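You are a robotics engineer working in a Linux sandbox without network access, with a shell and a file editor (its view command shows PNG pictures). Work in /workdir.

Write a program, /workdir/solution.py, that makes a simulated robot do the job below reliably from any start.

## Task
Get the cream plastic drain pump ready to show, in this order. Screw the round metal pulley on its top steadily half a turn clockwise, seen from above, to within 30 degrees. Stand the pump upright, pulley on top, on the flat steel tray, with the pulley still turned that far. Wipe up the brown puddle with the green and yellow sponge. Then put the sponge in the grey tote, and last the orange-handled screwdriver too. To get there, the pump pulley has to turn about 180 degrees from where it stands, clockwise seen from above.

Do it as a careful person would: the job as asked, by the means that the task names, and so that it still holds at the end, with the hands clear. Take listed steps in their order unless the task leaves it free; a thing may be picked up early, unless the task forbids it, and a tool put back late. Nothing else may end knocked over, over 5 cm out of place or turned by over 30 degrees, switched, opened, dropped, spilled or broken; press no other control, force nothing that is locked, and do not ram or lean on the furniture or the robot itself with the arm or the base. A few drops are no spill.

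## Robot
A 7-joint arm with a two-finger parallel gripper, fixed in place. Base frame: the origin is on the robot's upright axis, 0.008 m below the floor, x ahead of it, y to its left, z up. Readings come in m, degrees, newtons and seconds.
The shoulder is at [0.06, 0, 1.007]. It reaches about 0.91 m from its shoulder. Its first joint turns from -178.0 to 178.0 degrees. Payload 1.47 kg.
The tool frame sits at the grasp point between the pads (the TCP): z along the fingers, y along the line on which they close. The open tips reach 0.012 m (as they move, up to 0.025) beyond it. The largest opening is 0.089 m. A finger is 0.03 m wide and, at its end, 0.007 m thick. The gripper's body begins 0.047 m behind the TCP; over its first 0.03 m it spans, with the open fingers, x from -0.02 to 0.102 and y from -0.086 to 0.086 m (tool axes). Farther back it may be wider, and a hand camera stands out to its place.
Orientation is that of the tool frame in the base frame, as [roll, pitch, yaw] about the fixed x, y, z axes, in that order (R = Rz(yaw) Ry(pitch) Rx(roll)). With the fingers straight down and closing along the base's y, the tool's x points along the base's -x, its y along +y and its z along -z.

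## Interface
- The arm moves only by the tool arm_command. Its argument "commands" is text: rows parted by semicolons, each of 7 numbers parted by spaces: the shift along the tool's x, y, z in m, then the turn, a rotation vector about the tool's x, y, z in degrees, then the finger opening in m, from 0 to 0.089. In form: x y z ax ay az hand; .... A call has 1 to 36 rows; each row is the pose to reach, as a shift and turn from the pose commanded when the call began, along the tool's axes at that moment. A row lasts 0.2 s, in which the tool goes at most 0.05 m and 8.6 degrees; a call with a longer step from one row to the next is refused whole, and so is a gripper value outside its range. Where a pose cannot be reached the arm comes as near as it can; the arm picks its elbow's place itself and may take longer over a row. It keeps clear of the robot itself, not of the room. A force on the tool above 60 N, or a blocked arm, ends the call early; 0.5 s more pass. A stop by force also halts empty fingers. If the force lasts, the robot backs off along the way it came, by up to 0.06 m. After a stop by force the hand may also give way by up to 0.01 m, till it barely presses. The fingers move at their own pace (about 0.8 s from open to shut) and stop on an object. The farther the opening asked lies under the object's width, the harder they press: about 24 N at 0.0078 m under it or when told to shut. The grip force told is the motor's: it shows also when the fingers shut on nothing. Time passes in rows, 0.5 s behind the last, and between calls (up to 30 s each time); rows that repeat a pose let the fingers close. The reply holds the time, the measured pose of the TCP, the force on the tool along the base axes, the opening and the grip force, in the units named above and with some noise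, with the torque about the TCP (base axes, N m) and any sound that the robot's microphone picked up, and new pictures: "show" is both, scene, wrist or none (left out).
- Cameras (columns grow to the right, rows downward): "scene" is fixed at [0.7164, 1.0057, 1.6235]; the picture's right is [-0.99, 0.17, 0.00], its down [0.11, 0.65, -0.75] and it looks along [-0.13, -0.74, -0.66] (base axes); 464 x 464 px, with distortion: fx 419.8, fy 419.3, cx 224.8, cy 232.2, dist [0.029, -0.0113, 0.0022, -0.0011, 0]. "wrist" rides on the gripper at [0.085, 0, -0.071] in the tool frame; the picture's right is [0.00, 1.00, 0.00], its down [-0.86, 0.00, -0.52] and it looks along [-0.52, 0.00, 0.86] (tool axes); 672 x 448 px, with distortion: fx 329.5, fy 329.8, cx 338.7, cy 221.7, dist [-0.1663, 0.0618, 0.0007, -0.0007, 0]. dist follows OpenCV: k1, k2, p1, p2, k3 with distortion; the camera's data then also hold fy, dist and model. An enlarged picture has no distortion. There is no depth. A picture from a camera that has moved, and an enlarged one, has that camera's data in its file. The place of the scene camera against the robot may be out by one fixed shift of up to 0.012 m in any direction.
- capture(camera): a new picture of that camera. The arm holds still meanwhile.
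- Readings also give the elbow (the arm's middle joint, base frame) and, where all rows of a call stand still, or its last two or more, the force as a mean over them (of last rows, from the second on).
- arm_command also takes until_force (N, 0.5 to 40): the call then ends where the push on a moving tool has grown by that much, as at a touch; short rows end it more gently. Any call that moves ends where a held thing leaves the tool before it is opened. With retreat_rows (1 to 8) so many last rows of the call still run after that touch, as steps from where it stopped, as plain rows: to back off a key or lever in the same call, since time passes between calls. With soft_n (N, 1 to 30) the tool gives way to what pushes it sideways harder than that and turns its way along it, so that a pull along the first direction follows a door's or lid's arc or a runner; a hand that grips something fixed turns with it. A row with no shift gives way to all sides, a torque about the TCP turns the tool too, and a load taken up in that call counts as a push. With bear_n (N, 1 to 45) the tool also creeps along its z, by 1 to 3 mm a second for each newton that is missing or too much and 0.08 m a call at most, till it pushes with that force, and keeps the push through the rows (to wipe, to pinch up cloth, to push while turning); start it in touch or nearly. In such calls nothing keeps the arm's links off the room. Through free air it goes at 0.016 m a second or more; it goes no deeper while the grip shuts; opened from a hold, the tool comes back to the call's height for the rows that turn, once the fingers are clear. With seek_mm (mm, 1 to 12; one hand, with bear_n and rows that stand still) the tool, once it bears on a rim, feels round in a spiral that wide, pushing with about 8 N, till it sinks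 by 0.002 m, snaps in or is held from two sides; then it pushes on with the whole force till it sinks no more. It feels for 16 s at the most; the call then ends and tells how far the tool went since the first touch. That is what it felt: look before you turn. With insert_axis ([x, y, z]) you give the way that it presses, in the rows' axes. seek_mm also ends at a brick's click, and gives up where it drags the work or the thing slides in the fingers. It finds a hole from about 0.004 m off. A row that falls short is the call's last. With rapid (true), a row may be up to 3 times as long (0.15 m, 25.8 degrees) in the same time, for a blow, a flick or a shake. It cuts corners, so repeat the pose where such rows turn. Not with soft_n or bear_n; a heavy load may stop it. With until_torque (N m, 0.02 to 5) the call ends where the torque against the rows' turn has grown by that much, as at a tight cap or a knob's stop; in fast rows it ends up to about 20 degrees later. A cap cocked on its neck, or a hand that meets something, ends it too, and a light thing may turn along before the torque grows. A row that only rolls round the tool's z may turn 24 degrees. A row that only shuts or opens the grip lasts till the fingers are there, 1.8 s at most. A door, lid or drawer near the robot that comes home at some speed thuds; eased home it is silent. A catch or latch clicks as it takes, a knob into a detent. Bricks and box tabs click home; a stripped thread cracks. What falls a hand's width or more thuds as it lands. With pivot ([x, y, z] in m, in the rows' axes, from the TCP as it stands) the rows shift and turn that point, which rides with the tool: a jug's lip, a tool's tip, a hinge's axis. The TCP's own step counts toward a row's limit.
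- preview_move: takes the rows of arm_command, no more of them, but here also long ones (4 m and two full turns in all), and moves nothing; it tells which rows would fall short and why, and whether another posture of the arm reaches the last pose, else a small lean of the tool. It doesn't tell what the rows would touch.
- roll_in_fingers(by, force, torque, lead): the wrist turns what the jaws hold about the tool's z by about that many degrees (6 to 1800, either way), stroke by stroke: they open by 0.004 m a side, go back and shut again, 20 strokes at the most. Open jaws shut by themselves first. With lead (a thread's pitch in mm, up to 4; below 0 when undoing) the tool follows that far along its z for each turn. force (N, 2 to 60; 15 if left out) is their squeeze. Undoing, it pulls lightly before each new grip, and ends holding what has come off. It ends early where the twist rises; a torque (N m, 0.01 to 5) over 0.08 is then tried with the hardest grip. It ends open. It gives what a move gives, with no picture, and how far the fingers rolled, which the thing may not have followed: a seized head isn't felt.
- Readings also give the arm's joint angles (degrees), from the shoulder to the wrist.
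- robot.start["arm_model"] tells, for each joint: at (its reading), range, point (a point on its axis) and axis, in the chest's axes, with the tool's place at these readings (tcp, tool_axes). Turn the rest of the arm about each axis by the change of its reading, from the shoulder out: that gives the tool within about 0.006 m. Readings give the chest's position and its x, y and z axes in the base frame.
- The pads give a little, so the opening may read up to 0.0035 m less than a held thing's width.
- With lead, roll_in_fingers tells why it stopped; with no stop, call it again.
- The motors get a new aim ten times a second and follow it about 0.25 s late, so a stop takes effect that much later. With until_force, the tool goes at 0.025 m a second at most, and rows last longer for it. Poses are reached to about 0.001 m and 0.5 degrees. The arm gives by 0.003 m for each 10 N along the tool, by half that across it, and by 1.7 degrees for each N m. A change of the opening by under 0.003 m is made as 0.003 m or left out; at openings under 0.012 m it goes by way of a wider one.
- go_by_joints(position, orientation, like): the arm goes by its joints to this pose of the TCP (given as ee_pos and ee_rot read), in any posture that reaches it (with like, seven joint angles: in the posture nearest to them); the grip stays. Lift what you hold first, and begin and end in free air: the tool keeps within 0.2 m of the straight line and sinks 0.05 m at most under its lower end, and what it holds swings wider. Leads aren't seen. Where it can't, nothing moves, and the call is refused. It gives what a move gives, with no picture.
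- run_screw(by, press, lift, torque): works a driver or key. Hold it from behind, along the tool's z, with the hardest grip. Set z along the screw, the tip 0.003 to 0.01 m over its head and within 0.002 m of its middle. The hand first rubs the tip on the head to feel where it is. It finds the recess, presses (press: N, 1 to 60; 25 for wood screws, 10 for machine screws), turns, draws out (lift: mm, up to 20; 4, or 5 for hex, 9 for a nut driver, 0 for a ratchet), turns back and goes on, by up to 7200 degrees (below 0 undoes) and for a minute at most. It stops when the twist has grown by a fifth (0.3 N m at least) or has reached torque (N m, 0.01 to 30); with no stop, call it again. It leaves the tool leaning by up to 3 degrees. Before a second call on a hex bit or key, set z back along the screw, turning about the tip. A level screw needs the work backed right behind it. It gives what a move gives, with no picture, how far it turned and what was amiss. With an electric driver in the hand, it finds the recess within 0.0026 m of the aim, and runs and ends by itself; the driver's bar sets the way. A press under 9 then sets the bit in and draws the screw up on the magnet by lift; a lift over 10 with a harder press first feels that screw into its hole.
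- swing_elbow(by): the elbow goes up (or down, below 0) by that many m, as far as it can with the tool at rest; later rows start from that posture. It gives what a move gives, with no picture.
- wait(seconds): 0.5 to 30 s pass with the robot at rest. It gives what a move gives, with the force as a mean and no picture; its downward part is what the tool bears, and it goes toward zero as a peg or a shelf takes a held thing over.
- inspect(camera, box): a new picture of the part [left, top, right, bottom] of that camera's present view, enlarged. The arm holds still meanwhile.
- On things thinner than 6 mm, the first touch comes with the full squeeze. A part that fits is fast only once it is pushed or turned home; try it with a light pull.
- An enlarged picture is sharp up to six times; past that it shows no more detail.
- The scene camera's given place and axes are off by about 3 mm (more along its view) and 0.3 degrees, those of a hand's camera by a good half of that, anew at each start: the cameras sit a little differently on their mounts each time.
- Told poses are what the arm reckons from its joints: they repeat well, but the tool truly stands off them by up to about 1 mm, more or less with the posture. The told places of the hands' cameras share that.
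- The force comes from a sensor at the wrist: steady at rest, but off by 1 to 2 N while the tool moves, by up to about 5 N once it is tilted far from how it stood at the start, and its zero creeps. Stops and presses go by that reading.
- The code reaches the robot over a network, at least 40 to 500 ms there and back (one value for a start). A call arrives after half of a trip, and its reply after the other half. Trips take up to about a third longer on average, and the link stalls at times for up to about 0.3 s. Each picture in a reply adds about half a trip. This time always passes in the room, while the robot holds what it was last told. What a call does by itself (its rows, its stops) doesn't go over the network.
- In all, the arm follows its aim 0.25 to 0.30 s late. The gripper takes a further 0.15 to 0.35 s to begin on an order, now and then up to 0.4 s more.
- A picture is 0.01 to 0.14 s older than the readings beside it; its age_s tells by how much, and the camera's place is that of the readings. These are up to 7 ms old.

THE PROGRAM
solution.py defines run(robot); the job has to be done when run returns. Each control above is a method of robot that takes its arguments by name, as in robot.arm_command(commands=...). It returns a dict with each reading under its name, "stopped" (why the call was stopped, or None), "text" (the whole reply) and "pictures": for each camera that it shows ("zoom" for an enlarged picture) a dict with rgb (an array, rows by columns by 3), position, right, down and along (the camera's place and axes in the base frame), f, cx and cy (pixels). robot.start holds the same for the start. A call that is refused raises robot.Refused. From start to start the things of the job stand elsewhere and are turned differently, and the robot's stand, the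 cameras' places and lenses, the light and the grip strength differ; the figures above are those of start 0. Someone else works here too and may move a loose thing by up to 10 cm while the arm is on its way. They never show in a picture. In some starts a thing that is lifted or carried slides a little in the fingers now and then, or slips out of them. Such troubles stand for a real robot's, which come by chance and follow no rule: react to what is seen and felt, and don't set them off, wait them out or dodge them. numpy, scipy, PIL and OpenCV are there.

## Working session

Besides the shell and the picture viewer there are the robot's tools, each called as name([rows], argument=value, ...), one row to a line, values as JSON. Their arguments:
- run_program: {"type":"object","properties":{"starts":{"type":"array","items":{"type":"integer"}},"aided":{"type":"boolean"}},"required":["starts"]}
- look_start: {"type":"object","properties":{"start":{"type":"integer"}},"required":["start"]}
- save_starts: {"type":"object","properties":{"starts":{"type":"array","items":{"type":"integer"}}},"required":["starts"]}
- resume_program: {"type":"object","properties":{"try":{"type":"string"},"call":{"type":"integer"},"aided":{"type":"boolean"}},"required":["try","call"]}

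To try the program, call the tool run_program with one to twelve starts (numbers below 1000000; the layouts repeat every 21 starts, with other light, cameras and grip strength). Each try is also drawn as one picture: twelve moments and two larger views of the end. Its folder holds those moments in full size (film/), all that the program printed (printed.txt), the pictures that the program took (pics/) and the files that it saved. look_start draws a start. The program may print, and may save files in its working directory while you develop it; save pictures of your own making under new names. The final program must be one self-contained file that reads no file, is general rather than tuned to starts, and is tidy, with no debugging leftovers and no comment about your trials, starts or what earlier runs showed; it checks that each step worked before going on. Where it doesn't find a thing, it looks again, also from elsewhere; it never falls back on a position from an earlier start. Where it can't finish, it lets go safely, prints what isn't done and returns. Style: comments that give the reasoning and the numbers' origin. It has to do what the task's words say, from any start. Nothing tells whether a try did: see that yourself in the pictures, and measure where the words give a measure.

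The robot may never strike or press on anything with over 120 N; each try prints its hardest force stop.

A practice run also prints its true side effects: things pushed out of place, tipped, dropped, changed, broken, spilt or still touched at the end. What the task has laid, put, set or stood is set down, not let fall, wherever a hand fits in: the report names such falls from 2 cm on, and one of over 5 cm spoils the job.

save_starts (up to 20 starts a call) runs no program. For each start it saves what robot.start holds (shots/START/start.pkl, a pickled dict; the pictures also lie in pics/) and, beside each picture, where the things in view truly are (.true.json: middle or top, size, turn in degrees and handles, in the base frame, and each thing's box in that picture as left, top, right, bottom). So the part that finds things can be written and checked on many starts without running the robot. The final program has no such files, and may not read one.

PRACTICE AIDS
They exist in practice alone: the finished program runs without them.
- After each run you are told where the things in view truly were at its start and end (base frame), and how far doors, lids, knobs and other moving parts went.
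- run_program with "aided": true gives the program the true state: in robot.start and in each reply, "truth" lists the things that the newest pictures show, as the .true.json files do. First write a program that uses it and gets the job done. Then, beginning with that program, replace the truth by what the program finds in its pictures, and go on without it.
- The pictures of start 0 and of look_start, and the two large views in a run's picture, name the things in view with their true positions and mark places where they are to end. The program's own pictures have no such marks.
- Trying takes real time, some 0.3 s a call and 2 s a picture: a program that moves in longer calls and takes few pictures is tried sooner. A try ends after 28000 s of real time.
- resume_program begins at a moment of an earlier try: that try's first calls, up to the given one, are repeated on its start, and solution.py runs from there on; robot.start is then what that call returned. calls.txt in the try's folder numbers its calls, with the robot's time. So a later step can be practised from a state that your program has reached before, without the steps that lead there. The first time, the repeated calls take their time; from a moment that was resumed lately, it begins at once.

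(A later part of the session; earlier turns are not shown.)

```bash
cd /workdir && cat dev/p5_job.py
```

```text
# ------------------------------------------------------------------ looking, taking and leaving

TRAVEL = 0.2  # the TCP's height over the table on its way: with a load it clears the pump and the tote
TOUCH = 3.5  # just clear of the 2 N by which the force may read wrong in motion
TRIES = 7  # rounds of a step: the work, the check, and enough to spare for several mishaps
LEEWAY = 0.02  # a thing let go any higher would be dropped, not set down
FARTHEST = 1.05  # from the shoulder: the arm's reach, and half a tote

# For a close look: the hand's height, at which the whole thing shows, and its offsets to the side.
# Things known by their edges are seen from two places, as a glare or a wall may hide an edge in one.
CLOSE_VIEWS = dict(pulley=(0.25, [0.0]), tray=(0.25, [-0.07, 0.07]), tote=(0.45, [-0.07, 0.07]),
                   screwdriver=(0.22, [-0.05, 0.05]), sponge=(TRAVEL, [0.0]), puddle=(TRAVEL, [0.0]))
# The things as blocks: offset along the thing, half sizes, top and rounding.
SHAPES = dict(pulley=[(0, ORIGIN, HOUSING_TOP, NOZZLE_RADIUS), (0, ORIGIN, TRAY_FLOOR + PULLEY_TOP, 0.045)],
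              tray=[(0, TRAY_HALF, TRAY_RIM, 0)], tote=[(0, TOTE_HALF, TOTE_RIM, 0)],
              sponge=[(0, SPONGE_HALF, TOTE_FLOOR + SPONGE_HEIGHT, -FOAM_GIVE)],
              screwdriver=[(0, (HANDLE_HALF - HANDLE_RADIUS, 0), 2 * HANDLE_RADIUS, HANDLE_RADIUS),
                           (0.1, (0.05, 0.004), 0.02, 0)])


def lookout(turn, distance):
    """A pose high over the table, from which the camera sees from the table's edge to beyond reach."""
    return polar(turn, distance, SHOULDER[2] + 0.25), hand(turn, 42)


class Unfinished(Exception):
    """A step cannot be done; the text says why."""


class Handler:
    """Keeps track of where the things are and of what the hand holds."""

    def __init__(self, robot):
        self.robot = robot
        self.arm = Arm(robot)
        self.table = None  # its height
        self.where = {}
        self.holding = None  # the name of what is in the hand
        self.pick = None  # and where it was taken
        self.missed_at = None  # the last place from which a thing seemed gone

    def rise(self):
        arm = self.arm
        if arm.position[2] < self.table + TRAVEL - 0.005:
            return arm.line(drawn_in(at(arm.position, self.table + TRAVEL), arm.axes))
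        return None

    def unfold(self):
        """Get back into the plain posture, high over the table's near edge where the hand can swing."""
        turn = bearing(self.arm.position)
        position = polar(turn, 0.52, self.table + 0.35)
        self.rise()
        self.arm.line(position)
        self.arm.unfold(position, hand(turn, 30))

    def travel(self, position, axes):
        """Up, and over everything to above this pose; more slowly with a load."""
        goal, step = at(position, max(position[2], self.table + TRAVEL)), 0.03 if self.holding else 0.04
        stopped = self.rise() or self.arm.arc(goal, axes, step)
        if stopped and self.arm.cramped():
            self.unfold()
            stopped = self.arm.arc(goal, axes, step)
        return stopped

    def picture(self):
        reply = self.robot.capture(camera="wrist")
        log_shot(self, reply)  #DBG
        return prepared(reply["pictures"]["wrist"], laden=self.holding is not None)

    def view(self, xy, height, aside=0.0, bank=0.0):
        """A picture from as nearly over a place as the arm gets. At a lean of 31 the camera looks down."""
        if not self.holding:
            self.rise()
            self.arm.opening = OPEN
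            if self.arm.cramped():
                self.unfold()
        turn = bearing(xy) + np.degrees(aside / radius(xy))
        for lean in range(35, 56):
            axes = hand(turn, lean, bank)
            # Held back by a quarter of its height, the hand has the place above the fingers in the picture.
            position = polar(turn, radius(xy) - height / 4 - (lean - 35) * 0.005, self.table + height)
            if stretch(position, axes) <= EASY_STRETCH - 0.01:
                break
        self.travel(position, axes)
        return self.picture()

    def survey(self, names):
        """Sweep the camera over all that is within reach; for what is missing, again from farther out."""
        for turns, distance in ((range(-90, 91, 30), 0.47), (range(135, -136, -30), 0.56)):
            pictures = []
            for turn in turns:
                self.arm.arc(*lookout(turn, distance))
                pictures.append(self.picture())
            if self.table is None:
                self.table = table_height(pictures)
            found = {name: find(name, pictures, self.table, SHOULDER[:2], FARTHEST) for name in names}
            self.where.update({name: thing for name, thing in found.items() if thing})
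            names = [name for name in names if not found[name]]
            if not names:
                return
        raise Unfinished("I cannot find the " + " or the ".join(names))

    def locate(self, name, half_hidden=False):
        """Look at a thing from close by. If it is gone, look from higher up, and then everywhere."""
        # It is sought a little farther than the 0.1 m by which it may have been moved. Half hidden,
        # it may also score less, and is then first sought where it was.
        searches = [(0.13, 1.0), (0.02, 0.7), (0.13, 0.7)] if half_hidden else [(0.13, 1.0)]
        height, sides = CLOSE_VIEWS[name]
        for attempt in range(4):
            near = self.where[name].xy
            pictures = [self.view(near, height, aside) for aside in sides]
            found = next(filter(None, (find(name, pictures, self.table, near, *search) for search in searches)), None)
            if found and np.linalg.norm(found.xy - near) < 0.03:  # else it was seen too much from the side
                self.where[name] = found
                return found
            if not found and attempt < 2:
                found = find(name, [self.view(near, 0.42, aside) for aside in (-0.15, 0.15)], self.table, near, 0.3)
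            if found:
                self.where[name] = found
            else:
                self.survey([name])
        raise Unfinished(f"I cannot make out the {name} from close by")

    def feel(self, xy, z):
        """By how much the fingertips meet something above the height z; infinite if they meet nothing."""
        arm = self.arm
        for lean in range(0, 66, 5):
            probe = Place(Grip(lean, depth=0.0, width=0.02, height=0.0, opening=0.02), xy, z, bearing(xy))
            if probe.in_reach(EASY_STRETCH):
                break
        position, axes = probe.pose()
        arm.opening = probe.grip.opening
        # The camera gives heights to a few mm, so the touch comes well within this slow stretch.
        touched = (not (self.travel(position, axes) or arm.line(drawn_in(position + 0.025 * UP, axes)))
                   and arm.line(position - 0.015 * UP, step=0.003, until_force=TOUCH))
        excess = arm.measured()[0][2] - position[2]
        print('   FEEL', lean, round(excess, 4), round(z + excess, 4))  #DBG
        self.rise()
        return excess if touched else np.inf

    def floor_under(self, name):
        return self.table + TRAY_FLOOR * inside(self.where[name].xy, self.where["tray"], TRAY_HALF)

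    def blocks(self, *names):
        blocks = []
        for name in names:
            thing = self.where[name]
            blocks += [Block(thing.xy + ahead * heading(thing.yaw), thing.yaw, np.array(half), self.table + top, rounding)
                       for ahead, half, top, rounding in SHAPES[name]]
        return blocks

    def is_gone(self, name):
        """A glance on the way in. It is overruled where a proper look has since found the thing unmoved."""
        known = self.where[name]
        overruled = self.missed_at is not None and np.linalg.norm(known.xy - self.missed_at) < 0.01
        if overruled or not has_moved(name, self.picture(), known, self.pick.floor):
            return False
        self.missed_at = known.xy
        return True

    def approach(self, name, pick):
        """Bring the open fingers round a thing. False if something is in the way or the thing is gone."""
        arm = self.arm
        position, axes = pick.pose()
        # The hand comes in halfway between from above and along its fingers.
        over = drawn_in(position + 0.045 * (UP - axes[:, 2]), axes)
        self.pick, arm.opening = pick, OPEN
        if self.travel(over, axes) or arm.line(over) or self.is_gone(name):
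            return False
        # Counting on from the measured place cancels the arm's sag and what earlier stops have left.
        arm.position, arm.opening = arm.measured()[0], pick.grip.opening
        if arm.line(position, step=0.005, until_force=TOUCH + 1):
            if np.linalg.norm(arm.position - position) > 0.006:
                arm.line(over)
                return False
            arm.line(arm.position + 0.002 * UP)  # so near the goal it has only brushed the table
        # From down here the screwdriver is seen too flat; the width of the grip tells of that.
        if name != "screwdriver" and self.is_gone(name):
            arm.line(over)
            return False
        return True

    def grasp(self, name):
        """Close on the thing, and check by the opening that it is held at the planned place."""
        arm, grip = self.arm, self.pick.grip
        arm.fingers(grip.width if name == "sponge" else 0.0)
        if arm.grips() and abs(arm.reply["width"] - grip.width) < 0.007:  # twice what the pads give
            self.holding = name
        else:
            self.release()
        return self.holding is not None

    def holds(self):
        """Whether the thing is still in the hand. If it has slipped out, it is next sought under the hand."""
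        if self.holding and not self.arm.grips():
            print(f"The {self.holding} has slipped out of the fingers.")
            self.where[self.holding].xy = self.arm.position[:2]
            self.holding = None
        return self.holding is not None

    def release(self):
        """Open and back out the way that the hand comes in."""
        arm = self.arm
        arm.fingers(self.pick.grip.opening)
        self.holding = None
        arm.line(drawn_in(arm.position + 0.025 * (UP - arm.axes[:, 2]), arm.axes, HARD_STRETCH), step=0.012)

    def lift(self, toward, blocks):
        """Lift what was just taken. It may lie at the table's edge, so if there is room go inward too."""
        arm = self.arm
        height, way = self.table + TRAVEL - arm.position[2], toward - self.pick.xy
        shift = at(way * height / max(height, np.linalg.norm(way)), height)  # at 45 degrees at the flattest
        shift = drawn_in(arm.position + shift, arm.axes) - arm.position
        gaps = clearance(self.pick.cloud() + np.linspace(0, 1, 15)[:, None, None] * shift, blocks)
        print('   LIFT', np.round(shift, 3), gaps[0].round(3), gaps.min().round(3))  #DBG
        return arm.line(arm.position + shift) if gaps.min() > AMPLE / 2 else self.rise()

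    def set_down(self, place, leeway=LEEWAY):
        """Lower what is held till it touches. Let go if that is no more than leeway above the place's floor."""
        arm = self.arm
        position, axes = place.pose()
        if not self.holds() or self.travel(position, axes) or not self.holds():
            return
        # The long way down allows for more error in the force; the last 8 mm are felt more finely.
        if not arm.line(position + 0.004 * UP, step=0.005, until_force=TOUCH + 1):
            arm.line(position - 0.004 * UP, step=0.002, until_force=TOUCH - 0.5)
        if self.holds() and arm.position[2] - position[2] < leeway:
            self.where[self.holding].xy = place.xy
            self.release()
        self.rise()

    def put_back(self):
        """If something is still held, leave it where it was taken, on whatever it meets there."""
        if self.holds():
            self.set_down(self.pick, leeway=TRAVEL)
        if self.holds():
            raise Unfinished(f"the way is blocked for the {self.holding}")

    def let_go(self):
        """After a step that cannot be done: empty the hand without dropping anything, and get clear."""
        if self.holds():
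            self.set_down(self.pick, leeway=TRAVEL)
        if self.holds():
            self.arm.line(at(self.arm.position, self.table), step=0.004, until_force=TOUCH)
            self.release()
        if self.table is not None:
            self.rise()


# ------------------------------------------------------------------ the job


class Job(Handler):
    def __init__(self, robot):
        super().__init__(robot)
        self.turn = 0.0  # of the pulley against the housing, clockwise
        self.marks = None  # the housing's bolts as last seen, and the turn at that time
        self.pump_spot = None  # where the pump last stood flat on the table
        self.bare_spot = None  # table that is free once the sponge is gone

    def get_bearings(self):
        """Find all things, and feel the table's height on the tray's floor, which is flat and bare."""
        self.arm.unfold(*lookout(bearing(self.arm.position), 0.47))
        self.survey(list(THINGS))
        self.pump_spot = self.where["pulley"].xy
        self.bare_spot = (self.where["puddle"].xy + self.where["sponge"].xy) / 2
        for _ in range(3):
            error = self.feel(self.locate("tray").xy, self.table + TRAY_FLOOR)
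            if abs(error) < TRAY_RIM:
                self.table += error
                return
        raise Unfinished("the tray is not where the camera puts it")

    def check_housing(self):
        """The pulley shows no mark, so its turn is the hand's, less what the housing has crept along."""
        pulley = self.locate("pulley")
        marks = bolt_marks(self.view(pulley.xy, CLOSE_VIEWS["pulley"][0]), pulley.xy, self.floor_under("pulley"))
        if self.marks:
            before, turn_then = self.marks
            # At most it has followed the hand all the way; 20 degrees are added for knocks.
            least, most = sorted([0, round(turn_then - self.turn)])
            self.turn += housing_turn(before, marks, np.arange(least - 20, most + 21))
        self.marks = marks, self.turn
        print('   TURN', self.turn, log_truth('pump pulley', 'now'), log_truth('drain pump', 'yaw'))  #DBG

    def turn_pulley(self, near_enough=10):
        """Aims at a third of the 30 degrees allowed, leaving the rest for the error of the count."""
        for _ in range(TRIES):
            self.check_housing()
            if abs(180 - self.turn) < near_enough:
                return
            plan = stroke_plan(self.where["pulley"].xy, self.floor_under("pulley"), 180 - self.turn)
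            if not plan:
                raise Unfinished("the pulley is out of reach")
            if self.approach("pulley", plan[0]):
                self.make_strokes(*plan)
            else:
                self.marks = None  # moved as a whole, the pump may face elsewhere with its pulley unchanged
        raise Unfinished(f"the pulley has turned by about {self.turn:.0f} degrees")

    def make_strokes(self, pick, stroke, count):
        def swing(step, press=0.0):
            return [pick.grip.pose(pick.xy, pick.floor - press, pick.yaw - turn)
                    for turn in np.linspace(0, stroke, int(abs(stroke) / step) + 2)]

        arm = self.arm
        for index in range(count):
            if index and arm.follow(swing(6)[::-1]):
                break
            if not self.grasp("pulley"):
                return
            # A steady 15 degrees a second. Aiming 0.7 mm low presses the foot on the table with some 3 N.
            stopped = arm.follow(swing(3, press=0.0007))
            self.turn += wrap(pick.yaw - angle_of(arm.measured()[1][:, 0]))
            arm.fingers(pick.grip.opening)
            self.holding = None
            print('   TURN', self.turn, log_truth('pump pulley', 'now', arm.reply), log_truth('drain pump', 'yaw', arm.reply))  #DBG
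            if stopped:
                break
        self.release()

    def stand_pump(self):
        for _ in range(TRIES + 2):  # a pump on the rim takes two rounds
            tray, pulley = self.locate("tray", half_hidden=True), self.locate("pulley")
            # Near the middle, a foot that is not flat on the floor rides on the rim, which is 9 mm higher.
            # That lifts the pulley by half as much at least; half of that again tells the two apart.
            if (inside(pulley.xy, tray, [TRAY_HALF[0] - FOOT_RADIUS - 0.01, 0.02])
                    and abs(self.feel(pulley.xy, self.table + TRAY_FLOOR + PULLEY_TOP)) < 0.0025):
                self.turn_pulley(near_enough=20)  # only looks, unless the turn was lost on the way
                return
            if not inside(pulley.xy, tray, TRAY_HALF + FOOT_RADIUS):
                self.pump_spot = pulley.xy
                self.carry_pump(tray.xy, self.table + TRAY_FLOOR)
            else:  # taken askew from the rim it would not fit into the tray: stand it up straight first
                self.carry_pump(self.pump_spot, self.table)
        raise Unfinished("the pump does not stand flat on the tray")

    def carry_pump(self, xy, floor):
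        """By the pulley, over its weight, and with no turn of the hand, so that the pulley keeps its own."""
        arm, start = self.arm, self.where["pulley"].xy
        for lean in range(20, 66, 5):  # the more upright the hand, the more of the pads is on the rim
            pick = Place(pulley_grip(lean), start, self.floor_under("pulley"), (bearing(start) + bearing(xy)) / 2)
            place = replace(pick, xy=xy, floor=floor)
            if pick.in_reach(EASY_STRETCH - 0.005) and place.in_reach(EASY_STRETCH - 0.005):
                break
        print('   CARRY', lean, xy)  #DBG
        marks, self.marks = self.marks, None  # they only hold if the pump is neither moved nor dropped
        if not self.approach("pulley", pick):
            return
        empty = arm.upward_force()
        if not self.grasp("pulley"):
            return
        goal = place.pose()[0]
        over = goal + (self.table + TRAY_RIM + 0.015 - floor) * UP  # the foot clears the rim by 15 mm
        stopped = arm.line(at(arm.position, over[2]), step=0.008) or arm.line(over, step=0.015)
        arm.upward_force()  # a pause, so that no swing is taken for the touch
        if self.holds():
            arm.line(at(arm.position if stopped else goal, goal[2] - 0.01), step=0.003, until_force=TOUCH - 0.5)
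            # Go on by millimetres until the floor bears all but a third of the pump's 4.7 N.
            for _ in range(12):
                if arm.upward_force() > empty - 1.5:
                    break
                arm.line(arm.position - 0.001 * UP)
        if self.holds():
            self.marks = marks
        self.where["pulley"].xy = xy + (arm.position - goal)[:2]
        self.release()

    def take_sponge(self):
        for _ in range(TRIES):
            self.locate("screwdriver")  # it lies close to sponge and puddle
            sponge, blocks = self.locate("sponge"), self.blocks("pulley", "tray", "tote", "screwdriver")
            pick = sponge_pick(sponge, self.floor_under("sponge"), blocks)
            if not pick:
                raise Unfinished("the sponge is out of reach")
            print('   PICK', pick.grip.lean, pick.grip.bank, pick.roll())  #DBG
            if self.approach("sponge", pick) and self.grasp("sponge"):
                self.lift(self.bare_spot, blocks)
            if self.holds():
                return
        raise Unfinished("I cannot get hold of the sponge")

    def wipe(self, points):
        arm = self.arm
        path = wipe_path(points, replace(self.pick.grip, bank=0.0), self.table,
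                         self.blocks("pulley", "tray", "tote", "screwdriver"))
        if not path:
            raise Unfinished("the sponge cannot get at the puddle")
        print('   WIPE', path[0].roll(), np.round([p.xy for p in path], 3).tolist())  #DBG
        down, axes = path[0].pose()
        if self.travel(down, axes) or arm.line(drawn_in(down + 0.04 * UP, axes, HARD_STRETCH)):
            return
        arm.line(down - 0.005 * UP, step=0.003, until_force=TOUCH)
        # 3 mm past the touch presses the foam flat; 5 mm of squash still leave the fingers 4 mm clear.
        level = max(arm.position[2] - 0.003, down[2] - 0.005)
        for place in path:
            if not self.holds() or arm.line(at(place.pose()[0], level), step=0.012):
                return

    def wipe_puddle(self):
        self.locate("tote")  # now, as a held sponge will hide much of the picture
        puddle = self.locate("puddle")
        wet = puddle.points
        for _ in range(TRIES):
            if not self.holds():
                self.take_sponge()
            self.wipe(wet)
            # Banked to either side, the camera sees past the sponge.
            pictures = [self.view(puddle.xy, TRAVEL, bank=bank) for bank in (20, -20) if self.holds()]
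            if self.holds():
                before, wet = len(wet), stain_left(pictures, puddle, self.table)
                print('   LEFT', len(wet), len(puddle.points))  #DBG
                if len(wet) < 0.005 * len(puddle.points):  # no more than a knot in the wood may show
                    return
                if len(wet) > before / 2:  # it sits badly in the fingers, or something is in its way
                    self.put_back()
        raise Unfinished("some of the puddle is left")

    def in_tote(self, name):
        tote = self.locate("tote")
        return inside(self.locate(name).xy, tote, TOTE_INSIDE)

    def stow_sponge(self):
        snagged = False
        for _ in range(TRIES):
            if not self.holds():
                if self.in_tote("sponge"):
                    return
                self.take_sponge()
            place = sponge_place(self.pick.grip, self.where["tote"], self.table, share=not snagged)
            if not place:
                raise Unfinished("the tote is out of reach")
            print('   PLACE', place.xy, place.roll(), place.gap)  #DBG
            self.set_down(place)
            snagged |= self.holds()
            self.put_back()
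        raise Unfinished("the sponge is not in the tote")

    def stow_driver(self):
        gap = 0.007  # just over the cameras' error; twice as much once the way down has been blocked
        for _ in range(TRIES + 2):  # drawing it nearer may take two rounds
            if self.in_tote("screwdriver"):
                return
            driver, blocks = self.where["screwdriver"], self.blocks("pulley", "tray", "tote")
            # Beside the sponge; failing that on it; failing that wherever the hand just fits.
            for contents, least in ((self.blocks("sponge"), gap), ([], gap), ([], 0.0)):
                plans = DriverPlans(self.where["tote"], self.table, blocks, contents, least)
                if plan := plans.carry(driver):
                    self.carry_driver(*plan, blocks, LEEWAY if contents else LEEWAY / 2 + SPONGE_HEIGHT)
                    break
                if plan := plans.draw(driver, self.bare_spot):
                    self.draw_driver(*plan)
                    break
            else:
                raise Unfinished("I find no way to reach the screwdriver and take it to the tote")
            if self.holds():
                gap = 0.014
                self.put_back()
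        raise Unfinished("the screwdriver is not in the tote")

    def carry_driver(self, pick, place, blocks, leeway):
        print('   PICK', pick.grip.lean, pick.grip.bank, pick.grip.depth, pick.roll(), 'PLACE', place.xy, place.roll(), place.gap)  #DBG
        if self.approach("screwdriver", pick) and self.grasp("screwdriver"):
            self.lift(self.bare_spot, blocks)
            self.set_down(place, leeway)

    def draw_driver(self, pick, path, lying):
        print('   DRAW', pick.grip.width, pick.grip.lean, pick.grip.bank, pick.grip.depth, pick.roll(), lying)  #DBG
        if self.approach("screwdriver", pick) and self.grasp("screwdriver"):
            self.arm.follow([place.pose() for place in path])
            if self.holds():
                self.arm.line(self.arm.position - (path[-1].floor - self.table) * UP, step=0.002, until_force=TOUCH)
                self.where["screwdriver"] = lying
            self.release()

    def check_pump(self):
        """A last look, which leaves the hand clear. 10 mm are more than two looks differ by."""
        left_at = self.where["pulley"].xy
        if np.linalg.norm(self.locate("pulley").xy - left_at) > 0.01:
            self.marks = None
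            self.stand_pump()


def run(robot):
    job = Job(robot)
    steps = [("find the things", job.get_bearings),
             ("turn the pulley", job.turn_pulley),
             ("stand the pump on the tray", job.stand_pump),
             ("wipe up the puddle", job.wipe_puddle),
             ("put the sponge in the tote", job.stow_sponge),
             ("put the screwdriver in the tote", job.stow_driver),
             ("check that the pump still stands on the tray", job.check_pump)]
    for index, (name, step) in enumerate(steps):
        try:
            step()
        except (Unfinished, robot.Refused) as reason:
            print(f"Stopped: {reason}. Not done: " + "; ".join(name for name, _ in steps[index:]) + ".")
            job.let_go()
            return
        print(f"Done: {name}.")
```

```bash
cd /workdir && cat dev/p1_arm.py dev/p2_cam.py
```

```text
"""Get the drain pump ready to show.

In order: turn the pulley half a turn clockwise, stand the pump on the tray, wipe up the puddle,
put the sponge in the tote, then the screwdriver.

Everything is found with the wrist camera. Its pictures are redrawn as maps seen from above at the
height of the face that is looked for, where each thing has its true size and shape. Much of the
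work lies at the edge of the arm's reach, so grips are planned with a leaning hand, against a model
of the arm's reach and of the room round the hand. Each step is a loop of look, act and look again:
a thing that was moved or has slipped is simply found anew, and a step ends only once it is seen or
felt to be done.

Lengths are in m, angles in degrees, forces in N, all in the base frame unless said otherwise.
"""
from dataclasses import dataclass, replace
from functools import lru_cache
from itertools import product

import cv2
import numpy as np
from scipy import ndimage, optimize
from scipy.spatial import KDTree
from scipy.spatial.transform import Rotation

# ------------------------------------------------------------------ the arm

SHOULDER = np.array([0.06, 0.0, 1.007])  # from the robot's description
OPEN = 0.089  # the largest opening
# From the arm's model: the wrist's centre lies this far behind the TCP and beside the tool's axis,
# and upper arm and forearm (0.2977 + 0.3511) hold it this far from the shoulder at the most.
WRIST_BACK, WRIST_ASIDE, FULL_STRETCH = 0.2468, 0.076, 0.6488
# Near full stretch the elbow has to swing fast for a small step of the tool, so some slack is kept:
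# a little for slow moves, more for travel.
HARD_STRETCH, EASY_STRETCH = FULL_STRETCH - 0.005, FULL_STRETCH - 0.009

ORIGIN = np.zeros(2)
UP = np.array([0.0, 0.0, 1.0])
FINGERS_DOWN = np.diag([1.0, -1.0, -1.0])  # with the camera on the side of +x


def heading(degrees):
    return np.array([np.cos(np.radians(degrees)), np.sin(np.radians(degrees))])


def spin(degrees):
    cos, sin = heading(degrees)
    return np.array([[cos, -sin, 0.0], [sin, cos, 0.0], [0.0, 0.0, 1.0]])


def turned(points, degrees):
    return np.asarray(points) @ spin(degrees)[:2, :2].T


def angle_of(vector):
    return float(np.degrees(np.arctan2(vector[1], vector[0])))


def wrap(degrees):
    return (degrees + 180) % 360 - 180


def bearing(point):
    return angle_of(point[:2] - SHOULDER[:2])


def radius(point):
    return float(np.linalg.norm(point[:2] - SHOULDER[:2]))


def at(xy, z):
    """A place, or an array of places, at that height."""
    return np.concatenate([xy[..., :2], np.full_like(xy[..., :1], z)], axis=-1)


def polar(degrees, distance, z):
    return at(SHOULDER[:2] + distance * heading(degrees), z)


def hand(yaw, lean=0.0, bank=0.0):
    """Tool axes with the camera's side toward yaw, the fingers leaning that way and banked to the left."""
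    return Rotation.from_euler("ZXY", [yaw, bank, -lean], degrees=True).as_matrix() @ FINGERS_DOWN


def turn_between(a, b):
    return float(np.degrees(Rotation.from_matrix(a.T @ b).magnitude()))


def stretch(position, axes):
    """How far the wrist's centre is from the shoulder in the best posture for this pose."""
    arm = position - WRIST_BACK * axes[:, 2] - SHOULDER
    along = arm @ axes[:, 2]
    across = np.sqrt(np.maximum(np.sum(arm * arm, axis=-1) - along ** 2, 0))
    return np.hypot(along, across - WRIST_ASIDE)


def drawn_in(position, axes, limit=EASY_STRETCH):
    """The position, moved level toward the shoulder until it is within reach."""
    while stretch(position, axes) > limit and radius(position) > 0.3:
        position = polar(bearing(position), radius(position) - 0.002, position[2])
    return position


def to_arc(position, axes):
    """A pose as bearing, radius, height, and the hand's tilt and roll against that bearing.

    A straight line in these numbers swings round the shoulder and never winds up the wrist.
    """
    turn = bearing(position)
    local = spin(-turn) @ axes
    swing = Rotation.align_vectors([local[:, 2]], [-UP])[0]
    roll = angle_of(swing.inv().apply(local[:, 0]))
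    return np.array([turn, radius(position), position[2], *swing.as_rotvec()[:2], roll])


def from_arc(arc):
    swing = Rotation.from_rotvec([arc[3], arc[4], 0.0]).as_matrix()
    return polar(*arc[:3]), spin(arc[0]) @ swing @ spin(arc[5]) @ FINGERS_DOWN


class Arm:
    """Moves to poses in the base frame. Each move returns why it ended early, or None.

    Rows count from the pose last commanded, which differs from the measured one under load, so
    the commanded pose is kept here.
    """

    def __init__(self, robot):
        self.robot = robot
        self.reply = robot.start
        self.position, self.axes = self.measured()
        self.opening = OPEN

    def measured(self):
        return (np.array(self.reply["ee_pos"]),
                Rotation.from_euler("xyz", self.reply["ee_rot"], degrees=True).as_matrix())

    def follow(self, poses, **options):
        for first in range(0, len(poses), 36):  # a call takes 36 rows
            part = poses[first:first + 36]
            rows = [[*self.axes.T @ (position - self.position),
                     *Rotation.from_matrix(self.axes.T @ axes).as_rotvec(degrees=True), self.opening]
                    for position, axes in part]
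            text = "; ".join(" ".join(f"{value:.5f}" for value in row) for row in rows)
            self.reply = self.robot.arm_command(commands=text, **options)
            stopped = self.reply["stopped"] or (None if self.is_at(*part[-1]) else "fell short")
            if stopped:
                self.settle_on([(self.position, self.axes)] + part)
                log_move(self, stopped)  #DBG
                return stopped
            self.position, self.axes = part[-1]
            log_move(self, stopped)  #DBG
        return None

    def is_at(self, position, axes):
        """Within 8 mm and 3 degrees, twice what the arm gives under the loads of this job."""
        now = self.measured()
        return np.linalg.norm(now[0] - position) < 0.008 and turn_between(now[1], axes) < 3

    def settle_on(self, poses):
        """After a stop the arm is commanded to the place on its path where it halted."""
        position, axes = self.measured()
        places = []
        for (p0, a0), (p1, a1) in zip(poses, poses[1:]):
            turn = Rotation.from_matrix(a0.T @ a1).as_rotvec()
            for share in np.linspace(0, 1, 41):
                p, a = p0 + share * (p1 - p0), a0 @ Rotation.from_rotvec(share * turn).as_matrix()
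                # Poses are reached to 1 mm and 0.5 degrees, so a degree counts as 2 mm.
                places.append((np.hypot(np.linalg.norm(p - position), 0.002 * turn_between(a, axes)), p, a))
        miss, *pose = min(places, key=lambda place: place[0])
        self.position, self.axes = pose if miss < 0.004 else (position, axes)

    def line(self, position, step=0.02, **options):
        """Straight there with the hand as it is, in rows of that length at most."""
        count = int(np.linalg.norm(position - self.position) / step) + 1
        return self.follow([(p, self.axes) for p in np.linspace(self.position, position, count + 1)[1:]], **options)

    def arc(self, position, axes, step=0.04):
        """Round the shoulder to a pose, in rows under the limits of 0.05 m and 8.6 degrees."""
        begin, end = to_arc(self.position, self.axes), to_arc(position, axes)
        change = end - begin
        length = np.linalg.norm([np.radians(change[0]) * max(begin[1], end[1]), change[1], change[2]])
        turn = abs(change[0]) + np.degrees(np.hypot(change[3], change[4])) + abs(change[5])
        count = int(max(length / step, turn / 8)) + 1
        poses = [from_arc(begin + change * k / count) for k in range(1, count + 1)]
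        return self.follow([(drawn_in(*pose), pose[1]) for pose in poses])

    def fingers(self, opening):
        self.opening = opening
        return self.follow([(self.position, self.axes)])

    def cramped(self):
        """Whether the arm has drifted into a flipped wrist or a twisted shoulder, which cost reach."""
        joints = self.reply["joint angles"]
        return joints[5] < -10 or max(abs(joints[2]), abs(joints[4])) > 100

    def unfold(self, position, axes):
        """Go to a pose in the plain posture: elbow up, no twist in the arm, wrist bent downward."""
        try:
            self.reply = self.robot.go_by_joints(
                position=position.tolist(),
                orientation=Rotation.from_matrix(axes).as_euler("xyz", degrees=True).tolist(),
                like=[bearing(position), 0, 0, 100, 0, 60, 0])
            self.position, self.axes = (position, axes) if self.is_at(position, axes) else self.measured()
            log_move(self, "UNFOLD")  #DBG
        except self.robot.Refused:  # no safe way by the joints: keep the posture
            print("UNFOLD refused")  #DBG
            self.arc(position, axes)

    def grips(self):
        """Whether the fingers press on something. Free ones read about 0 N, and on nothing they meet."""
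        return self.reply["width"] > 0.002 and self.reply["finger_force"] > 2

    def upward_force(self):
        """The force on the tool at rest, where the sensor is steady."""
        self.reply = self.robot.wait(seconds=0.5)
        return self.reply["contact_force"][2]


# ------------------------------------------------------------------ maps from pictures

# What the hand hides in the left half of the wrist picture, in pixels: the open finger, and a
# finger with something held. The right half is its mirror image.
FINGER_OUTLINE = np.array([[0, 448], [0, 425], [80, 378], [125, 362], [178, 266], [218, 264], [238, 318],
                           [222, 380], [200, 430], [339, 430], [339, 448]])
LADEN_OUTLINE = np.array([[30, 448], [165, 350], [215, 255], [240, 255], [240, 0], [339, 0], [339, 448]])


def prepared(picture, laden=False):
    """The picture with a mask of its clear part, and with colour cast and brightness evened out.

    Most of what is pale and not burnt out is bleached wood, which serves as a grey of level 200.
    """
    rgb = picture["rgb"].astype(np.float32)
    clear = np.ones(rgb.shape[:2], np.uint8)
    left = LADEN_OUTLINE if laden else FINGER_OUTLINE
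    for side in (left, [677, 0] + left * [-1, 1]):
        cv2.fillPoly(clear, [side], 0)
    low, high = rgb.min(axis=2), rgb.max(axis=2)
    pale = (low > 0.6 * high) & (low > np.median(low)) & (high < 250)
    if pale.sum() > 1000:
        rgb /= np.median(rgb[pale] / rgb[pale].mean(axis=1, keepdims=True), axis=0)
    return dict(picture, rgb=rgb * (200 / max(np.percentile(rgb.mean(axis=2), 85), 1)), clear=clear)


def project(picture, points):
    """Columns and rows of points, by OpenCV's lens model."""
    offset = points - picture["position"]
    depth = np.maximum(offset @ picture["along"], 1e-3)
    x, y = offset @ picture["right"] / depth, offset @ picture["down"] / depth
    k1, k2, p1, p2, k3 = picture.get("dist", np.zeros(5))
    r2 = x * x + y * y
    gain = 1 + r2 * (k1 + r2 * (k2 + r2 * k3))
    x, y = (x * gain + 2 * p1 * x * y + p2 * (r2 + 2 * x * x),
            y * gain + p1 * (r2 + 2 * y * y) + 2 * p2 * x * y)
    return picture["cx"] + picture["f"] * x, picture["cy"] + picture.get("fy", picture["f"]) * y


def grid(centre, half, cell):
    steps = np.arange(-round(half / cell), round(half / cell) + 1) * cell
    return np.stack(np.meshgrid(centre[0] + steps, centre[1] + steps), axis=-1)


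def blurred(layer, cells):
    return cv2.GaussianBlur(layer, (0, 0), cells)


def from_above(picture, xy, z):
    """The colours of a level grid at height z, and which of its cells the picture shows."""
    maps = [m.astype(np.float32) for m in project(picture, at(xy, z))]
    # Smoothed to the size of a cell first, so that neither grain nor fine print makes false edges.
    pixels_per_cell = (xy[0, 1, 0] - xy[0, 0, 0]) * picture["f"] / (picture["position"][2] - z)
    smooth = blurred(picture["rgb"], max(0.6, 0.35 * pixels_per_cell))
    rgb = cv2.remap(smooth, *maps, cv2.INTER_LINEAR, borderMode=cv2.BORDER_REPLICATE)
    return rgb, cv2.remap(picture["clear"], *maps, cv2.INTER_NEAREST) > 0


def ramp(value, zero, one):
    return np.clip((value - zero) / (one - zero), 0, 1)


def edges(rgb):
    """Edges as complex numbers of twice their normal's angle, so that it is all one which side is darker.

    Their size levels off at 1 above a contrast of 9 %: a grey rim counts as much as a hard shadow.
    """
    log = np.log(rgb + 20)
    dx, dy = cv2.Sobel(log, -1, 1, 0, scale=0.25), cv2.Sobel(log, -1, 0, 1, scale=0.25)
    doubled = (dx * dx - dy * dy).mean(axis=2) + 2j * (dx * dy).mean(axis=2)
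    return doubled / (np.abs(doubled) + 0.09 ** 2)


def along_normal(values, normal):
    """Of edges: +1 where they have that normal, -1 where they cross it. Other layers pass unchanged."""
    if np.iscomplexobj(values):
        cos, sin = heading(2 * normal).astype(np.float32)
        return values.real * cos + values.imag * sin
    return values


def hues(rgb, low, high):
    """1 for a clear colour with a hue in that range. Wood and its shadows have a saturation under 0.2."""
    hue, saturation, value = cv2.split(cv2.cvtColor(rgb, cv2.COLOR_RGB2HSV))
    within = ramp((high - low) / 2 - np.abs(wrap(hue - (low + high) / 2)), -3, 3)
    return within * ramp(saturation, 0.2, 0.36) * ramp(value * saturation, 8, 16)


def dark_marks(rgb, cell):
    """1 where a dot or line some 7 mm across is a quarter darker than what lies round it."""
    grey = np.log(rgb.mean(axis=2) + 20)
    return ramp(blurred(grey, 0.007 / cell) - grey, 0.0, 0.25)


def orange(rgb, cell):
    """Orange, with white highlights of up to 8 mm on it filled in."""
    size = 2 * round(0.004 / cell) + 1
    return cv2.morphologyEx(hues(rgb, 0, 50), cv2.MORPH_CLOSE, np.ones((size, size), np.uint8))


# Hues on the colour wheel: red 0, yellow 60, green 120, blue 240. Levels go by the wood's 200.
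LAYERS = dict(
    edge=lambda rgb, cell: edges(rgb),
    plain=lambda rgb, cell: 1 - np.abs(edges(rgb)),
    mark=dark_marks,
    orange=orange,
    not_orange=lambda rgb, cell: 1 - orange(rgb, cell),
    bare=lambda rgb, cell: 1 - hues(rgb, 0, 175),
    green=lambda rgb, cell: hues(rgb, 105, 175),
    green_or_yellow=lambda rgb, cell: hues(rgb, 105, 175) + hues(rgb, 43, 70),
    blue=lambda rgb, cell: hues(rgb, 195, 235),
    brown=lambda rgb, cell: hues(rgb, -5, 46) * ramp(rgb.max(axis=2), 190, 150),
    # Liquid is a deep brown (saturation over 0.4), unlike the pale damp mark that a wipe leaves.
    wet=lambda rgb, cell: LAYERS["brown"](rgb, cell) * (rgb.min(axis=2) < 0.6 * rgb.max(axis=2)),
    black=lambda rgb, cell: ramp(rgb.max(axis=2), 170, 120) * (1 - hues(rgb, 0, 175)))


class Map:
    """A square of the level plane at height z. Its layers are means over the pictures that show a cell,
    so what lies in that plane stays sharp while glare and things at other heights fade."""

    def __init__(self, pictures, centre, half, z, cell):
        self.xy, self.cell = grid(centre, half, cell), cell
        self.views = [from_above(picture, self.xy, z) for picture in pictures]
        self.count = sum(seen.astype(np.float32) for _, seen in self.views)
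        self.layers = {}

    def layer(self, name):
        if name not in self.layers:
            total = sum(LAYERS[name](rgb, self.cell) * seen for rgb, seen in self.views)
            self.layers[name] = total / np.maximum(self.count, 1)
        return self.layers[name]

    def distance(self, xy):
        return np.linalg.norm(self.xy - xy, axis=2)

    def sample(self, name, points, normal=0.0):
        index = (points - self.xy[0, 0]) / self.cell
        values = ndimage.map_coordinates(self.layer(name), [index[..., 1], index[..., 0]], order=1)
        return along_normal(values, normal)

    def mean_over(self, name, points, normal=0.0):
        """For every cell, the layer's mean over these points laid round it."""
        index = np.round(points / self.cell).astype(int)
        reach = np.abs(index).max()
        kernel = np.zeros((2 * reach + 1,) * 2, np.float32)
        np.add.at(kernel, (index[:, 1] + reach, index[:, 0] + reach), 1 / len(points))
        return cv2.filter2D(along_normal(self.layer(name), normal), -1, kernel, borderType=cv2.BORDER_CONSTANT)

    def best(self, score, allowed):
        score = np.where(allowed, score, -1)
        index = np.unravel_index(score.argmax(), score.shape)
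        return float(score[index]), self.xy[index]
```

```bash
cd /workdir && cat dev/p3_find.py; cat dev/force.py dev/dbg.py
```

```text
# ------------------------------------------------------------------ the things and how to find them

# The things' own measures. Heights count from what they stand on; halves are along and across.
PULLEY_RADIUS, PULLEY_TOP = 0.029, 0.136
FOOT_RADIUS, NOZZLE_RADIUS, HOUSING_TOP, BOLT_TOP = 0.064, 0.125, 0.095, 0.08
TRAY_HALF, TRAY_RIM, TRAY_FLOOR = np.array([0.14, 0.07]), 0.011, 0.002
TOTE_HALF, TOTE_RIM, TOTE_FLOOR = np.array([0.2, 0.15]), 0.12, 0.004
TOTE_LIP, TOTE_INSIDE = 0.0125, np.array([0.1825, 0.1325])
SPONGE_HALF, SPONGE_HEIGHT = np.array([0.047, 0.032]), 0.031
HANDLE_RADIUS, HANDLE_HALF, DRIVER_TIP = 0.016, 0.054, 0.15  # from the handle's middle


@dataclass
class Found:
    """Where a thing lies. Of the screwdriver: the handle's middle and the way to the tip."""
    xy: np.ndarray
    yaw: float
    score: float = 1.0
    points: np.ndarray = None  # of a coloured patch: its square millimetres
    half: np.ndarray = None  # and half its length and width


def patch(x0, x1, y0, y1, step=0.002):
    xs, ys = (np.linspace(a, b, int(abs(b - a) / step) + 1) for a, b in ((x0, x1), (y0, y1)))
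    return np.stack(np.meshgrid(xs, ys), axis=-1).reshape(-1, 2)


def ring(inner, outer):
    points = patch(-outer, outer, -outer, outer, outer / 12.5)
    distance = np.linalg.norm(points, axis=1)
    return points[(distance >= inner) & (distance <= outer)]


def frame(x0, x1, y):
    return np.vstack([patch(x0, x1, -y, -y), patch(x0, x1, y, y), patch(x0, x0, -y, y), patch(x1, x1, -y, y)])


def box_pattern(half, insets):
    """Edges along four sides, short of the rounded corners, round a plain floor."""
    x, y = half
    end = np.vstack([patch(x - inset, x - inset, 0.015 - y, y - 0.015) for inset in insets])
    side = np.vstack([patch(0.015 - x, x - 0.015, y - inset, y - inset) for inset in insets])
    return [[("edge", end, 0)], [("edge", -end, 0)], [("edge", side, 90)], [("edge", -side, 90)],
            [("plain", patch(0.025 - x, x - 0.025, 0.025 - y, y - 0.025, 0.01), 0)]]


# A pattern is a list of features that all have to be there. A feature is the mean over its parts,
# and a part is a layer, points in the thing's own frame and, for edges, their normal.
TRAY_PATTERN = box_pattern(TRAY_HALF, [0.0, 0.002])
# The plain top of the tote's lip keeps its inner edge from being taken for the outer one.
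LIP_MIDDLE = TOTE_HALF - TOTE_LIP / 2
TOTE_PATTERN = box_pattern(TOTE_HALF, [0.0, TOTE_LIP]) + [[("plain", frame(-LIP_MIDDLE[0], *LIP_MIDDLE), 0)]]
# The pulley mirrors the blue sky and has a dark bore. Its arcs are pooled, as a bolt may blur one.
PULLEY_ARCS = [("edge", PULLEY_RADIUS * heading(a + np.arange(-20, 21, 5)).T, a) for a in range(0, 360, 45)]
PULLEY_PATTERN = [PULLEY_ARCS[0::2], PULLEY_ARCS[1::2],
                  [("blue", ring(0.009, 0.024), 0)], [("mark", ring(0, 0.004), 0)]]
# The screwdriver: an orange end, a black sleeve, an orange collar and a thin shaft.
DRIVER_PATTERN = [[("orange", patch(-0.051, -0.039, -0.012, 0.012), 0)],
                  [("not_orange", frame(-0.059, -0.033, 0.02), 0)],
                  [("black", patch(-0.034, 0.022, -0.011, 0.011), 0)],
                  [("orange", patch(0.028, 0.047, -0.01, 0.01), 0)],
                  [("not_orange", frame(0.022, 0.054, 0.016), 0)],
                  [("edge", patch(0.056, 0.13, -0.003, 0.003, 0.006), 90), ("mark", patch(0.056, 0.14, 0, 0), 0)]]


@dataclass
class Looks:
    height: float  # of the face that is looked for
    least: float  # the score that it has to reach
    pattern: list = None
    yaws: range = range(1)
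    colour: str = None  # for a patch of colour, in place of a pattern
    sizes: tuple = ((0, 0), (1, 1))  # its least and greatest half length and width


# A place that lacks one feature scores 0.42 at the most (see rating). Things known by faint edges
# alone never come near 1, and are asked for less. The sponge's sizes allow for its lying on edge.
THINGS = dict(pulley=Looks(PULLEY_TOP, 0.45, PULLEY_PATTERN),
              tray=Looks(TRAY_RIM - 0.002, 0.42, TRAY_PATTERN, range(0, 180, 3)),
              tote=Looks(TOTE_RIM, 0.35, TOTE_PATTERN, range(0, 180, 2)),
              screwdriver=Looks(HANDLE_RADIUS, 0.47, DRIVER_PATTERN, range(0, 360, 5)),
              sponge=Looks(SPONGE_HEIGHT - 0.002, 0.45, colour="green_or_yellow",
                           sizes=((0.035, 0.012), (0.062, 0.042))),
              puddle=Looks(0.0, 0.6, colour="brown"))


def rating(features):
    """Half the features' mean and half the weakest of them: 1 for a perfect fit."""
    return (features.mean(axis=0) + features.min(axis=0)) / 2


def feature_maps(chart, pattern, yaw):
    return np.array([np.mean([chart.mean_over(name, turned(points, yaw), normal + yaw)
                              for name, points, normal in feature], axis=0) for feature in pattern])


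def features_at(chart, pattern, xy, yaw):
    return np.array([np.mean([chart.sample(name, turned(points, yaw) + xy, normal + yaw).mean()
                              for name, points, normal in feature]) for feature in pattern])


def polished(chart, pattern, xy, yaw):
    """The best fit next to a pose, as its mean, place and yaw. The search runs in mm and degrees."""
    seed = np.array([*1000 * xy, yaw])
    fit = optimize.minimize(lambda pose: -features_at(chart, pattern, pose[:2] / 1000, pose[2]).mean(), seed,
                            method="Nelder-Mead",
                            options=dict(initial_simplex=seed + 2 * np.eye(4, 3), xatol=0.1, fatol=3e-4))
    return -fit.fun, fit.x[:2] / 1000, float(fit.x[2])


def match(pictures, looks, z, near, within):
    """The best place for a pattern: searched on a 4 mm map, refined on a 2 mm map."""
    pattern = looks.pattern
    size = max(np.linalg.norm(points, axis=1).max() for feature in pattern for _, points, _ in feature)
    coarse = Map(pictures, near, within + size, z, 0.004)
    allowed = coarse.distance(near) <= within
    _, xy, yaw = max(((*coarse.best(rating(feature_maps(coarse, pattern, yaw)), allowed), yaw) for yaw in looks.yaws),
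                     key=lambda fit: fit[0])
    # The coarse map may take a neighbouring edge for the right one, or one end for the other.
    fine, fits = Map(pictures, xy, size + 0.02, z, 0.002), []
    for way in (yaw, (yaw + 180) % 360):
        if way in looks.yaws:
            way = polished(fine, pattern, xy, way)[2]
            _, place = fine.best(feature_maps(fine, pattern, way).mean(axis=0), fine.distance(xy) < 0.02)
            fits.append(polished(fine, pattern, place, way))
    _, xy, yaw = max(fits, key=lambda fit: fit[0])
    GROUPS[:] = [*features_at(coarse, pattern, xy, yaw), abs(fits[0][0] - fits[-1][0])]  #DBG
    return Found(xy, yaw, float(rating(features_at(coarse, pattern, xy, yaw))))


def colour_patch(pictures, looks, z, near, within):
    """The best patch of a colour: a core of 28 mm radius with mostly bare table round it, unlike a lawn."""
    coarse = Map(pictures, near, within + 0.09, z, 0.004)
    scores = (coarse.mean_over(looks.colour, ring(0, 0.028))
              * ramp(coarse.mean_over("bare", ring(0.065, 0.09)), 0.1, 0.7))
    allowed = coarse.distance(near) <= within
    for _ in range(4):
        score, xy = coarse.best(scores, allowed)
        allowed &= coarse.distance(xy) > 0.06
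        fine = Map(pictures, xy, 0.12, z, 0.001)
        mask = ndimage.binary_opening(fine.layer(looks.colour) > 0.5, iterations=2)
        # With the sponge's green face up, the yellow is its sides, which would widen the outline.
        green = ndimage.binary_opening(fine.layer("green") > 0.5, iterations=2) & mask
        core = fine.distance(xy) < 0.03
        labels, _ = ndimage.label(green if green[core].sum() > 0.7 * mask[core].sum() else mask)
        if labels[core].any():
            points = fine.xy[labels == 1 + np.bincount(labels[core])[1:].argmax()]
            centre, size, yaw = cv2.minAreaRect((1000 * points).astype(np.float32))
            half = np.array([max(size), min(size)]) / 2000
            if np.all((looks.sizes[0] < half) & (half < looks.sizes[1])):
                return Found(np.array(centre) / 1000, yaw + 90 * (size[1] > size[0]), score, points, half)
    return Found(near, 0.0, 0.0)


def find(name, pictures, floor, near, within, demand=1.0):
    """The thing within that distance of a place, or None. Demand scales the score asked for."""
    looks = THINGS[name]
    found = (match if looks.pattern else colour_patch)(pictures, looks, floor + looks.height, near, within)
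    log_found(name, found, found.score >= demand * looks.least)  #DBG
    return found if found.score >= demand * looks.least else None


def has_moved(name, picture, known, floor):
    """Whether a place up to 0.1 m away fits the thing better than the known one, give or take 15 mm.

    No score is asked for, since from next to the fingers only part of a thing may be in view.
    """
    looks = THINGS[name]
    pattern = looks.pattern or [[(looks.colour, turned(known.points - known.xy, -known.yaw), 0)]]
    chart = Map([picture], known.xy, 0.1 + DRIVER_TIP, floor + looks.height, 0.003)
    _, xy = chart.best(feature_maps(chart, pattern, known.yaw).mean(axis=0), chart.distance(known.xy) <= 0.1)
    print('   MOVED?', name, np.round(1000 * (xy - known.xy)), round(_, 2))  #DBG
    return np.linalg.norm(xy - known.xy) > 0.015


def table_height(pictures):
    """The height at which the wood's grain in neighbouring pictures of a sweep falls together."""
    def agreement(z, cell):
        total = 0.0
        for pair in zip(pictures, pictures[1:]):
            middle = (pair[0]["position"] + pair[1]["position"]) / 2
            xy = grid(polar(bearing(middle), 0.75, z), 0.25, cell)  # where both look, within reach
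            both = 1.0
            for picture in pair:
                rgb, seen = from_above(picture, xy, z)
                grey = np.log(rgb.mean(axis=2) + 20)
                detail = blurred(grey, 0.8) - blurred(grey, 3)
                both = both * seen * detail / np.sqrt(blurred(detail ** 2, 4) + 1e-4)
            total += both.mean()
        return total

    # A table is about 0.76 m high; 0.1 m either way leaves out the benches and the ground.
    rough = max(np.arange(0.66, 0.86, 0.008), key=lambda z: agreement(z, 0.005))
    return max(rough + np.arange(-0.007, 0.0075, 0.001), key=lambda z: agreement(z, 0.003))


def bolt_marks(picture, pulley, floor):
    """The housing's bolts by radius and degree: small spots, bluer than the cream plastic round them."""
    chart = Map([picture], pulley, 0.08, floor + BOLT_TOP, 0.001)
    rgb, seen = chart.views[0]
    blueness = np.log((rgb[..., 2] + 10) / (rgb[..., 0] + 10))
    # The heads are 10 mm across and stand about 48 mm from the axis.
    spots = cv2.morphologyEx(blueness, cv2.MORPH_TOPHAT, cv2.getStructuringElement(cv2.MORPH_ELLIPSE, (15, 15)))
    chart.layers["bolt"] = blurred(ramp(spots, 0.15, 0.35), 1.5) * seen
    radii = np.arange(0.039, 0.058, 0.001)
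    return chart.sample("bolt", pulley + radii[:, None, None] * heading(np.arange(360)).T)


def housing_turn(before, after, turns):
    """Which of these turns (anticlockwise) lays the earlier bolt marks on the later; 0 if none does."""
    overlap = np.array([(np.roll(before, turn, axis=1) * after).sum() for turn in turns])
    overlap /= np.linalg.norm(before) * np.linalg.norm(after) + 1e-6
    print('   bolts', turns[overlap.argmax()], overlap.max())  #DBG
    return float(turns[overlap.argmax()]) if overlap.max() > 0.45 else 0.0


def stain_left(pictures, puddle, table):
    """The square millimetres that are still wet, in the puddle's place or smeared up to 20 mm beyond."""
    chart = Map(pictures, puddle.xy, 0.11, table, 0.001)
    wet = chart.xy[ndimage.binary_opening(chart.layer("wet") > 0.5)]
    return wet[KDTree(puddle.points).query(wet)[0] < 0.02]


# ---- development: forced mishaps, to try the recovery paths
_rs=np.random.RandomState()
_left=dict(pulley=1,sponge=2,screwdriver=1)
_init=Job.__init__
def _i(self,robot):
    _init(self,robot); self.arm.job=self
Job.__init__=_i
_follow=Arm.follow
def _f(self,poses,**o):
    n=self.job.holding; tags=[f.name for f in traceback.extract_stack()]
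    far=np.linalg.norm((poses[-1][0]-self.position)[:2])
    k=None
    if n=='pulley' and _left[n] and 'carry_pump' in tags and far>.1: k=len(poses)-_rs.randint(1,8)
    if n=='sponge' and _left[n]==2 and 'wipe' in tags and 'arc' in tags: k=_rs.randint(1,len(poses)+1)
    if n=='sponge' and _left[n]==1 and 'stow_sponge' in tags and 'arc' in tags: k=_rs.randint(1,len(poses)*2//3)
    if n=='screwdriver' and _left[n] and 'set_down' in tags and 'arc' in tags: k=_rs.randint(1,len(poses)//2)
    if k is None: return _follow(self,poses,**o)
    _left[n]-=1; _follow(self,poses[:k],**o); w=self.opening
    print('FORCED',n,k,len(poses))
    for self.opening in (OPEN,w): _follow(self,[(self.position+(.04*UP if n=='pulley' and self.opening==w else 0),self.axes)]) if not(n=='pulley' and self.opening==w) else None
    if n=='pulley': _follow(self,[(self.position+.01*UP,self.axes)])
    return 'forced'
Arm.follow=_f


# ---- development logging
import pickle, builtins, traceback
SHOTS=[]; TRUTH={}; GROUPS=[]
_LOG=open('log.txt','w')
def print(*a):
    builtins.print(*a,file=_LOG,flush=True)
    if not str(a[0]).startswith(('   ','Done')): builtins.print(*a)
def tr(r):
    T={}
    for t in r.get('truth') or []: T.setdefault(t['name'],{}).update(t)
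    return T
def log_move(a,stopped):
    r=a.reply; m=a.measured()
    print('   t=%.1f' % r['clock'], np.round(m[0], 4), 'err', np.round(1000 * (m[0] - a.position), 1), round(turn_between(a.axes, m[1]), 1), 'F', r['contact_force'], 'T', r['wrist_torque'], 'w', r['width'], r['finger_force'], np.round(r['joint angles']).astype(int).tolist(), (stopped or '')[:75])
def log_shot(job,r):
    T=tr(r); TRUTH.update(T); a=job.arm; m=a.measured()
    SHOTS.append(dict(pic=r['pictures']['wrist'],tag=[f.name for f in traceback.extract_stack() if f.filename.endswith('solution.py')][1:-2],p=m[0],R=m[1],w=a.reply['width'],truth=T,table=job.table,holding=job.holding,where={n:(f.xy,f.yaw) for n,f in job.where.items()},found=[]))
def log_found(name,f,ok):
    t=TRUTH.get(dict(pulley='pump pulley',tray='steel tray inside',tote='sale box',screwdriver='cross screwdriver',sponge='sponge').get(name),{})
    SHOTS[-1]['found'].append((name,f and (f.xy,f.yaw,f.score)))
    print(('   FOUND #%d' if ok else '   MISSED #%d')%(len(SHOTS)-1),name,f and (np.round(f.xy,4).tolist(),round(f.yaw),round(f.score,2),'' if f.half is None else np.round(f.half,3).tolist()),'true',t.get('handles',t.get('top',t.get('centre'))),t.get('yaw'))
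def log_truth(n,k,r=None): return (tr(r) if r else TRUTH).get(n,{}).get(k)
_run=run
def run(robot):
    try: _run(robot)
    finally: pickle.dump(SHOTS,open('shots.pkl','wb'))
```

```bash
cd /workdir && for s in 0 2 5 10; do echo == $s; grep -E 'TURN|CARRY|FORCED|FEEL|slipped|Done' runs/014_start$s/printed.txt | cut -c1-150 | head -40; done
```

```text
== 0
FORCED pulley 12 17
The pulley has slipped out of the fingers.
FORCED sponge 6 6
The sponge has slipped out of the fingers.
FORCED sponge 4 24
The sponge has slipped out of the fingers.
The screwdriver has slipped out of the fingers.
FORCED screwdriver 5 24
The screwdriver has slipped out of the fingers.
== 2
FORCED pulley 13 19
The pulley has slipped out of the fingers.
FORCED sponge 4 12
The sponge has slipped out of the fingers.
FORCED sponge 1 26
The sponge has slipped out of the fingers.
FORCED screwdriver 2 29
The screwdriver has slipped out of the fingers.
== 5
FORCED pulley 6 13
The pulley has slipped out of the fingers.
FORCED sponge 9 13
The sponge has slipped out of the fingers.
FORCED sponge 13 23
The sponge has slipped out of the fingers.
FORCED screwdriver 6 25
The screwdriver has slipped out of the fingers.
== 10
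FORCED pulley 13 17
The pulley has slipped out of the fingers.
FORCED sponge 3 14
The sponge has slipped out of the fingers.
FORCED sponge 8 29
The sponge has slipped out of the fingers.
The screwdriver has slipped out of the fingers.
FORCED screwdriver 9 29
The screwdriver has slipped out of the fingers.
```

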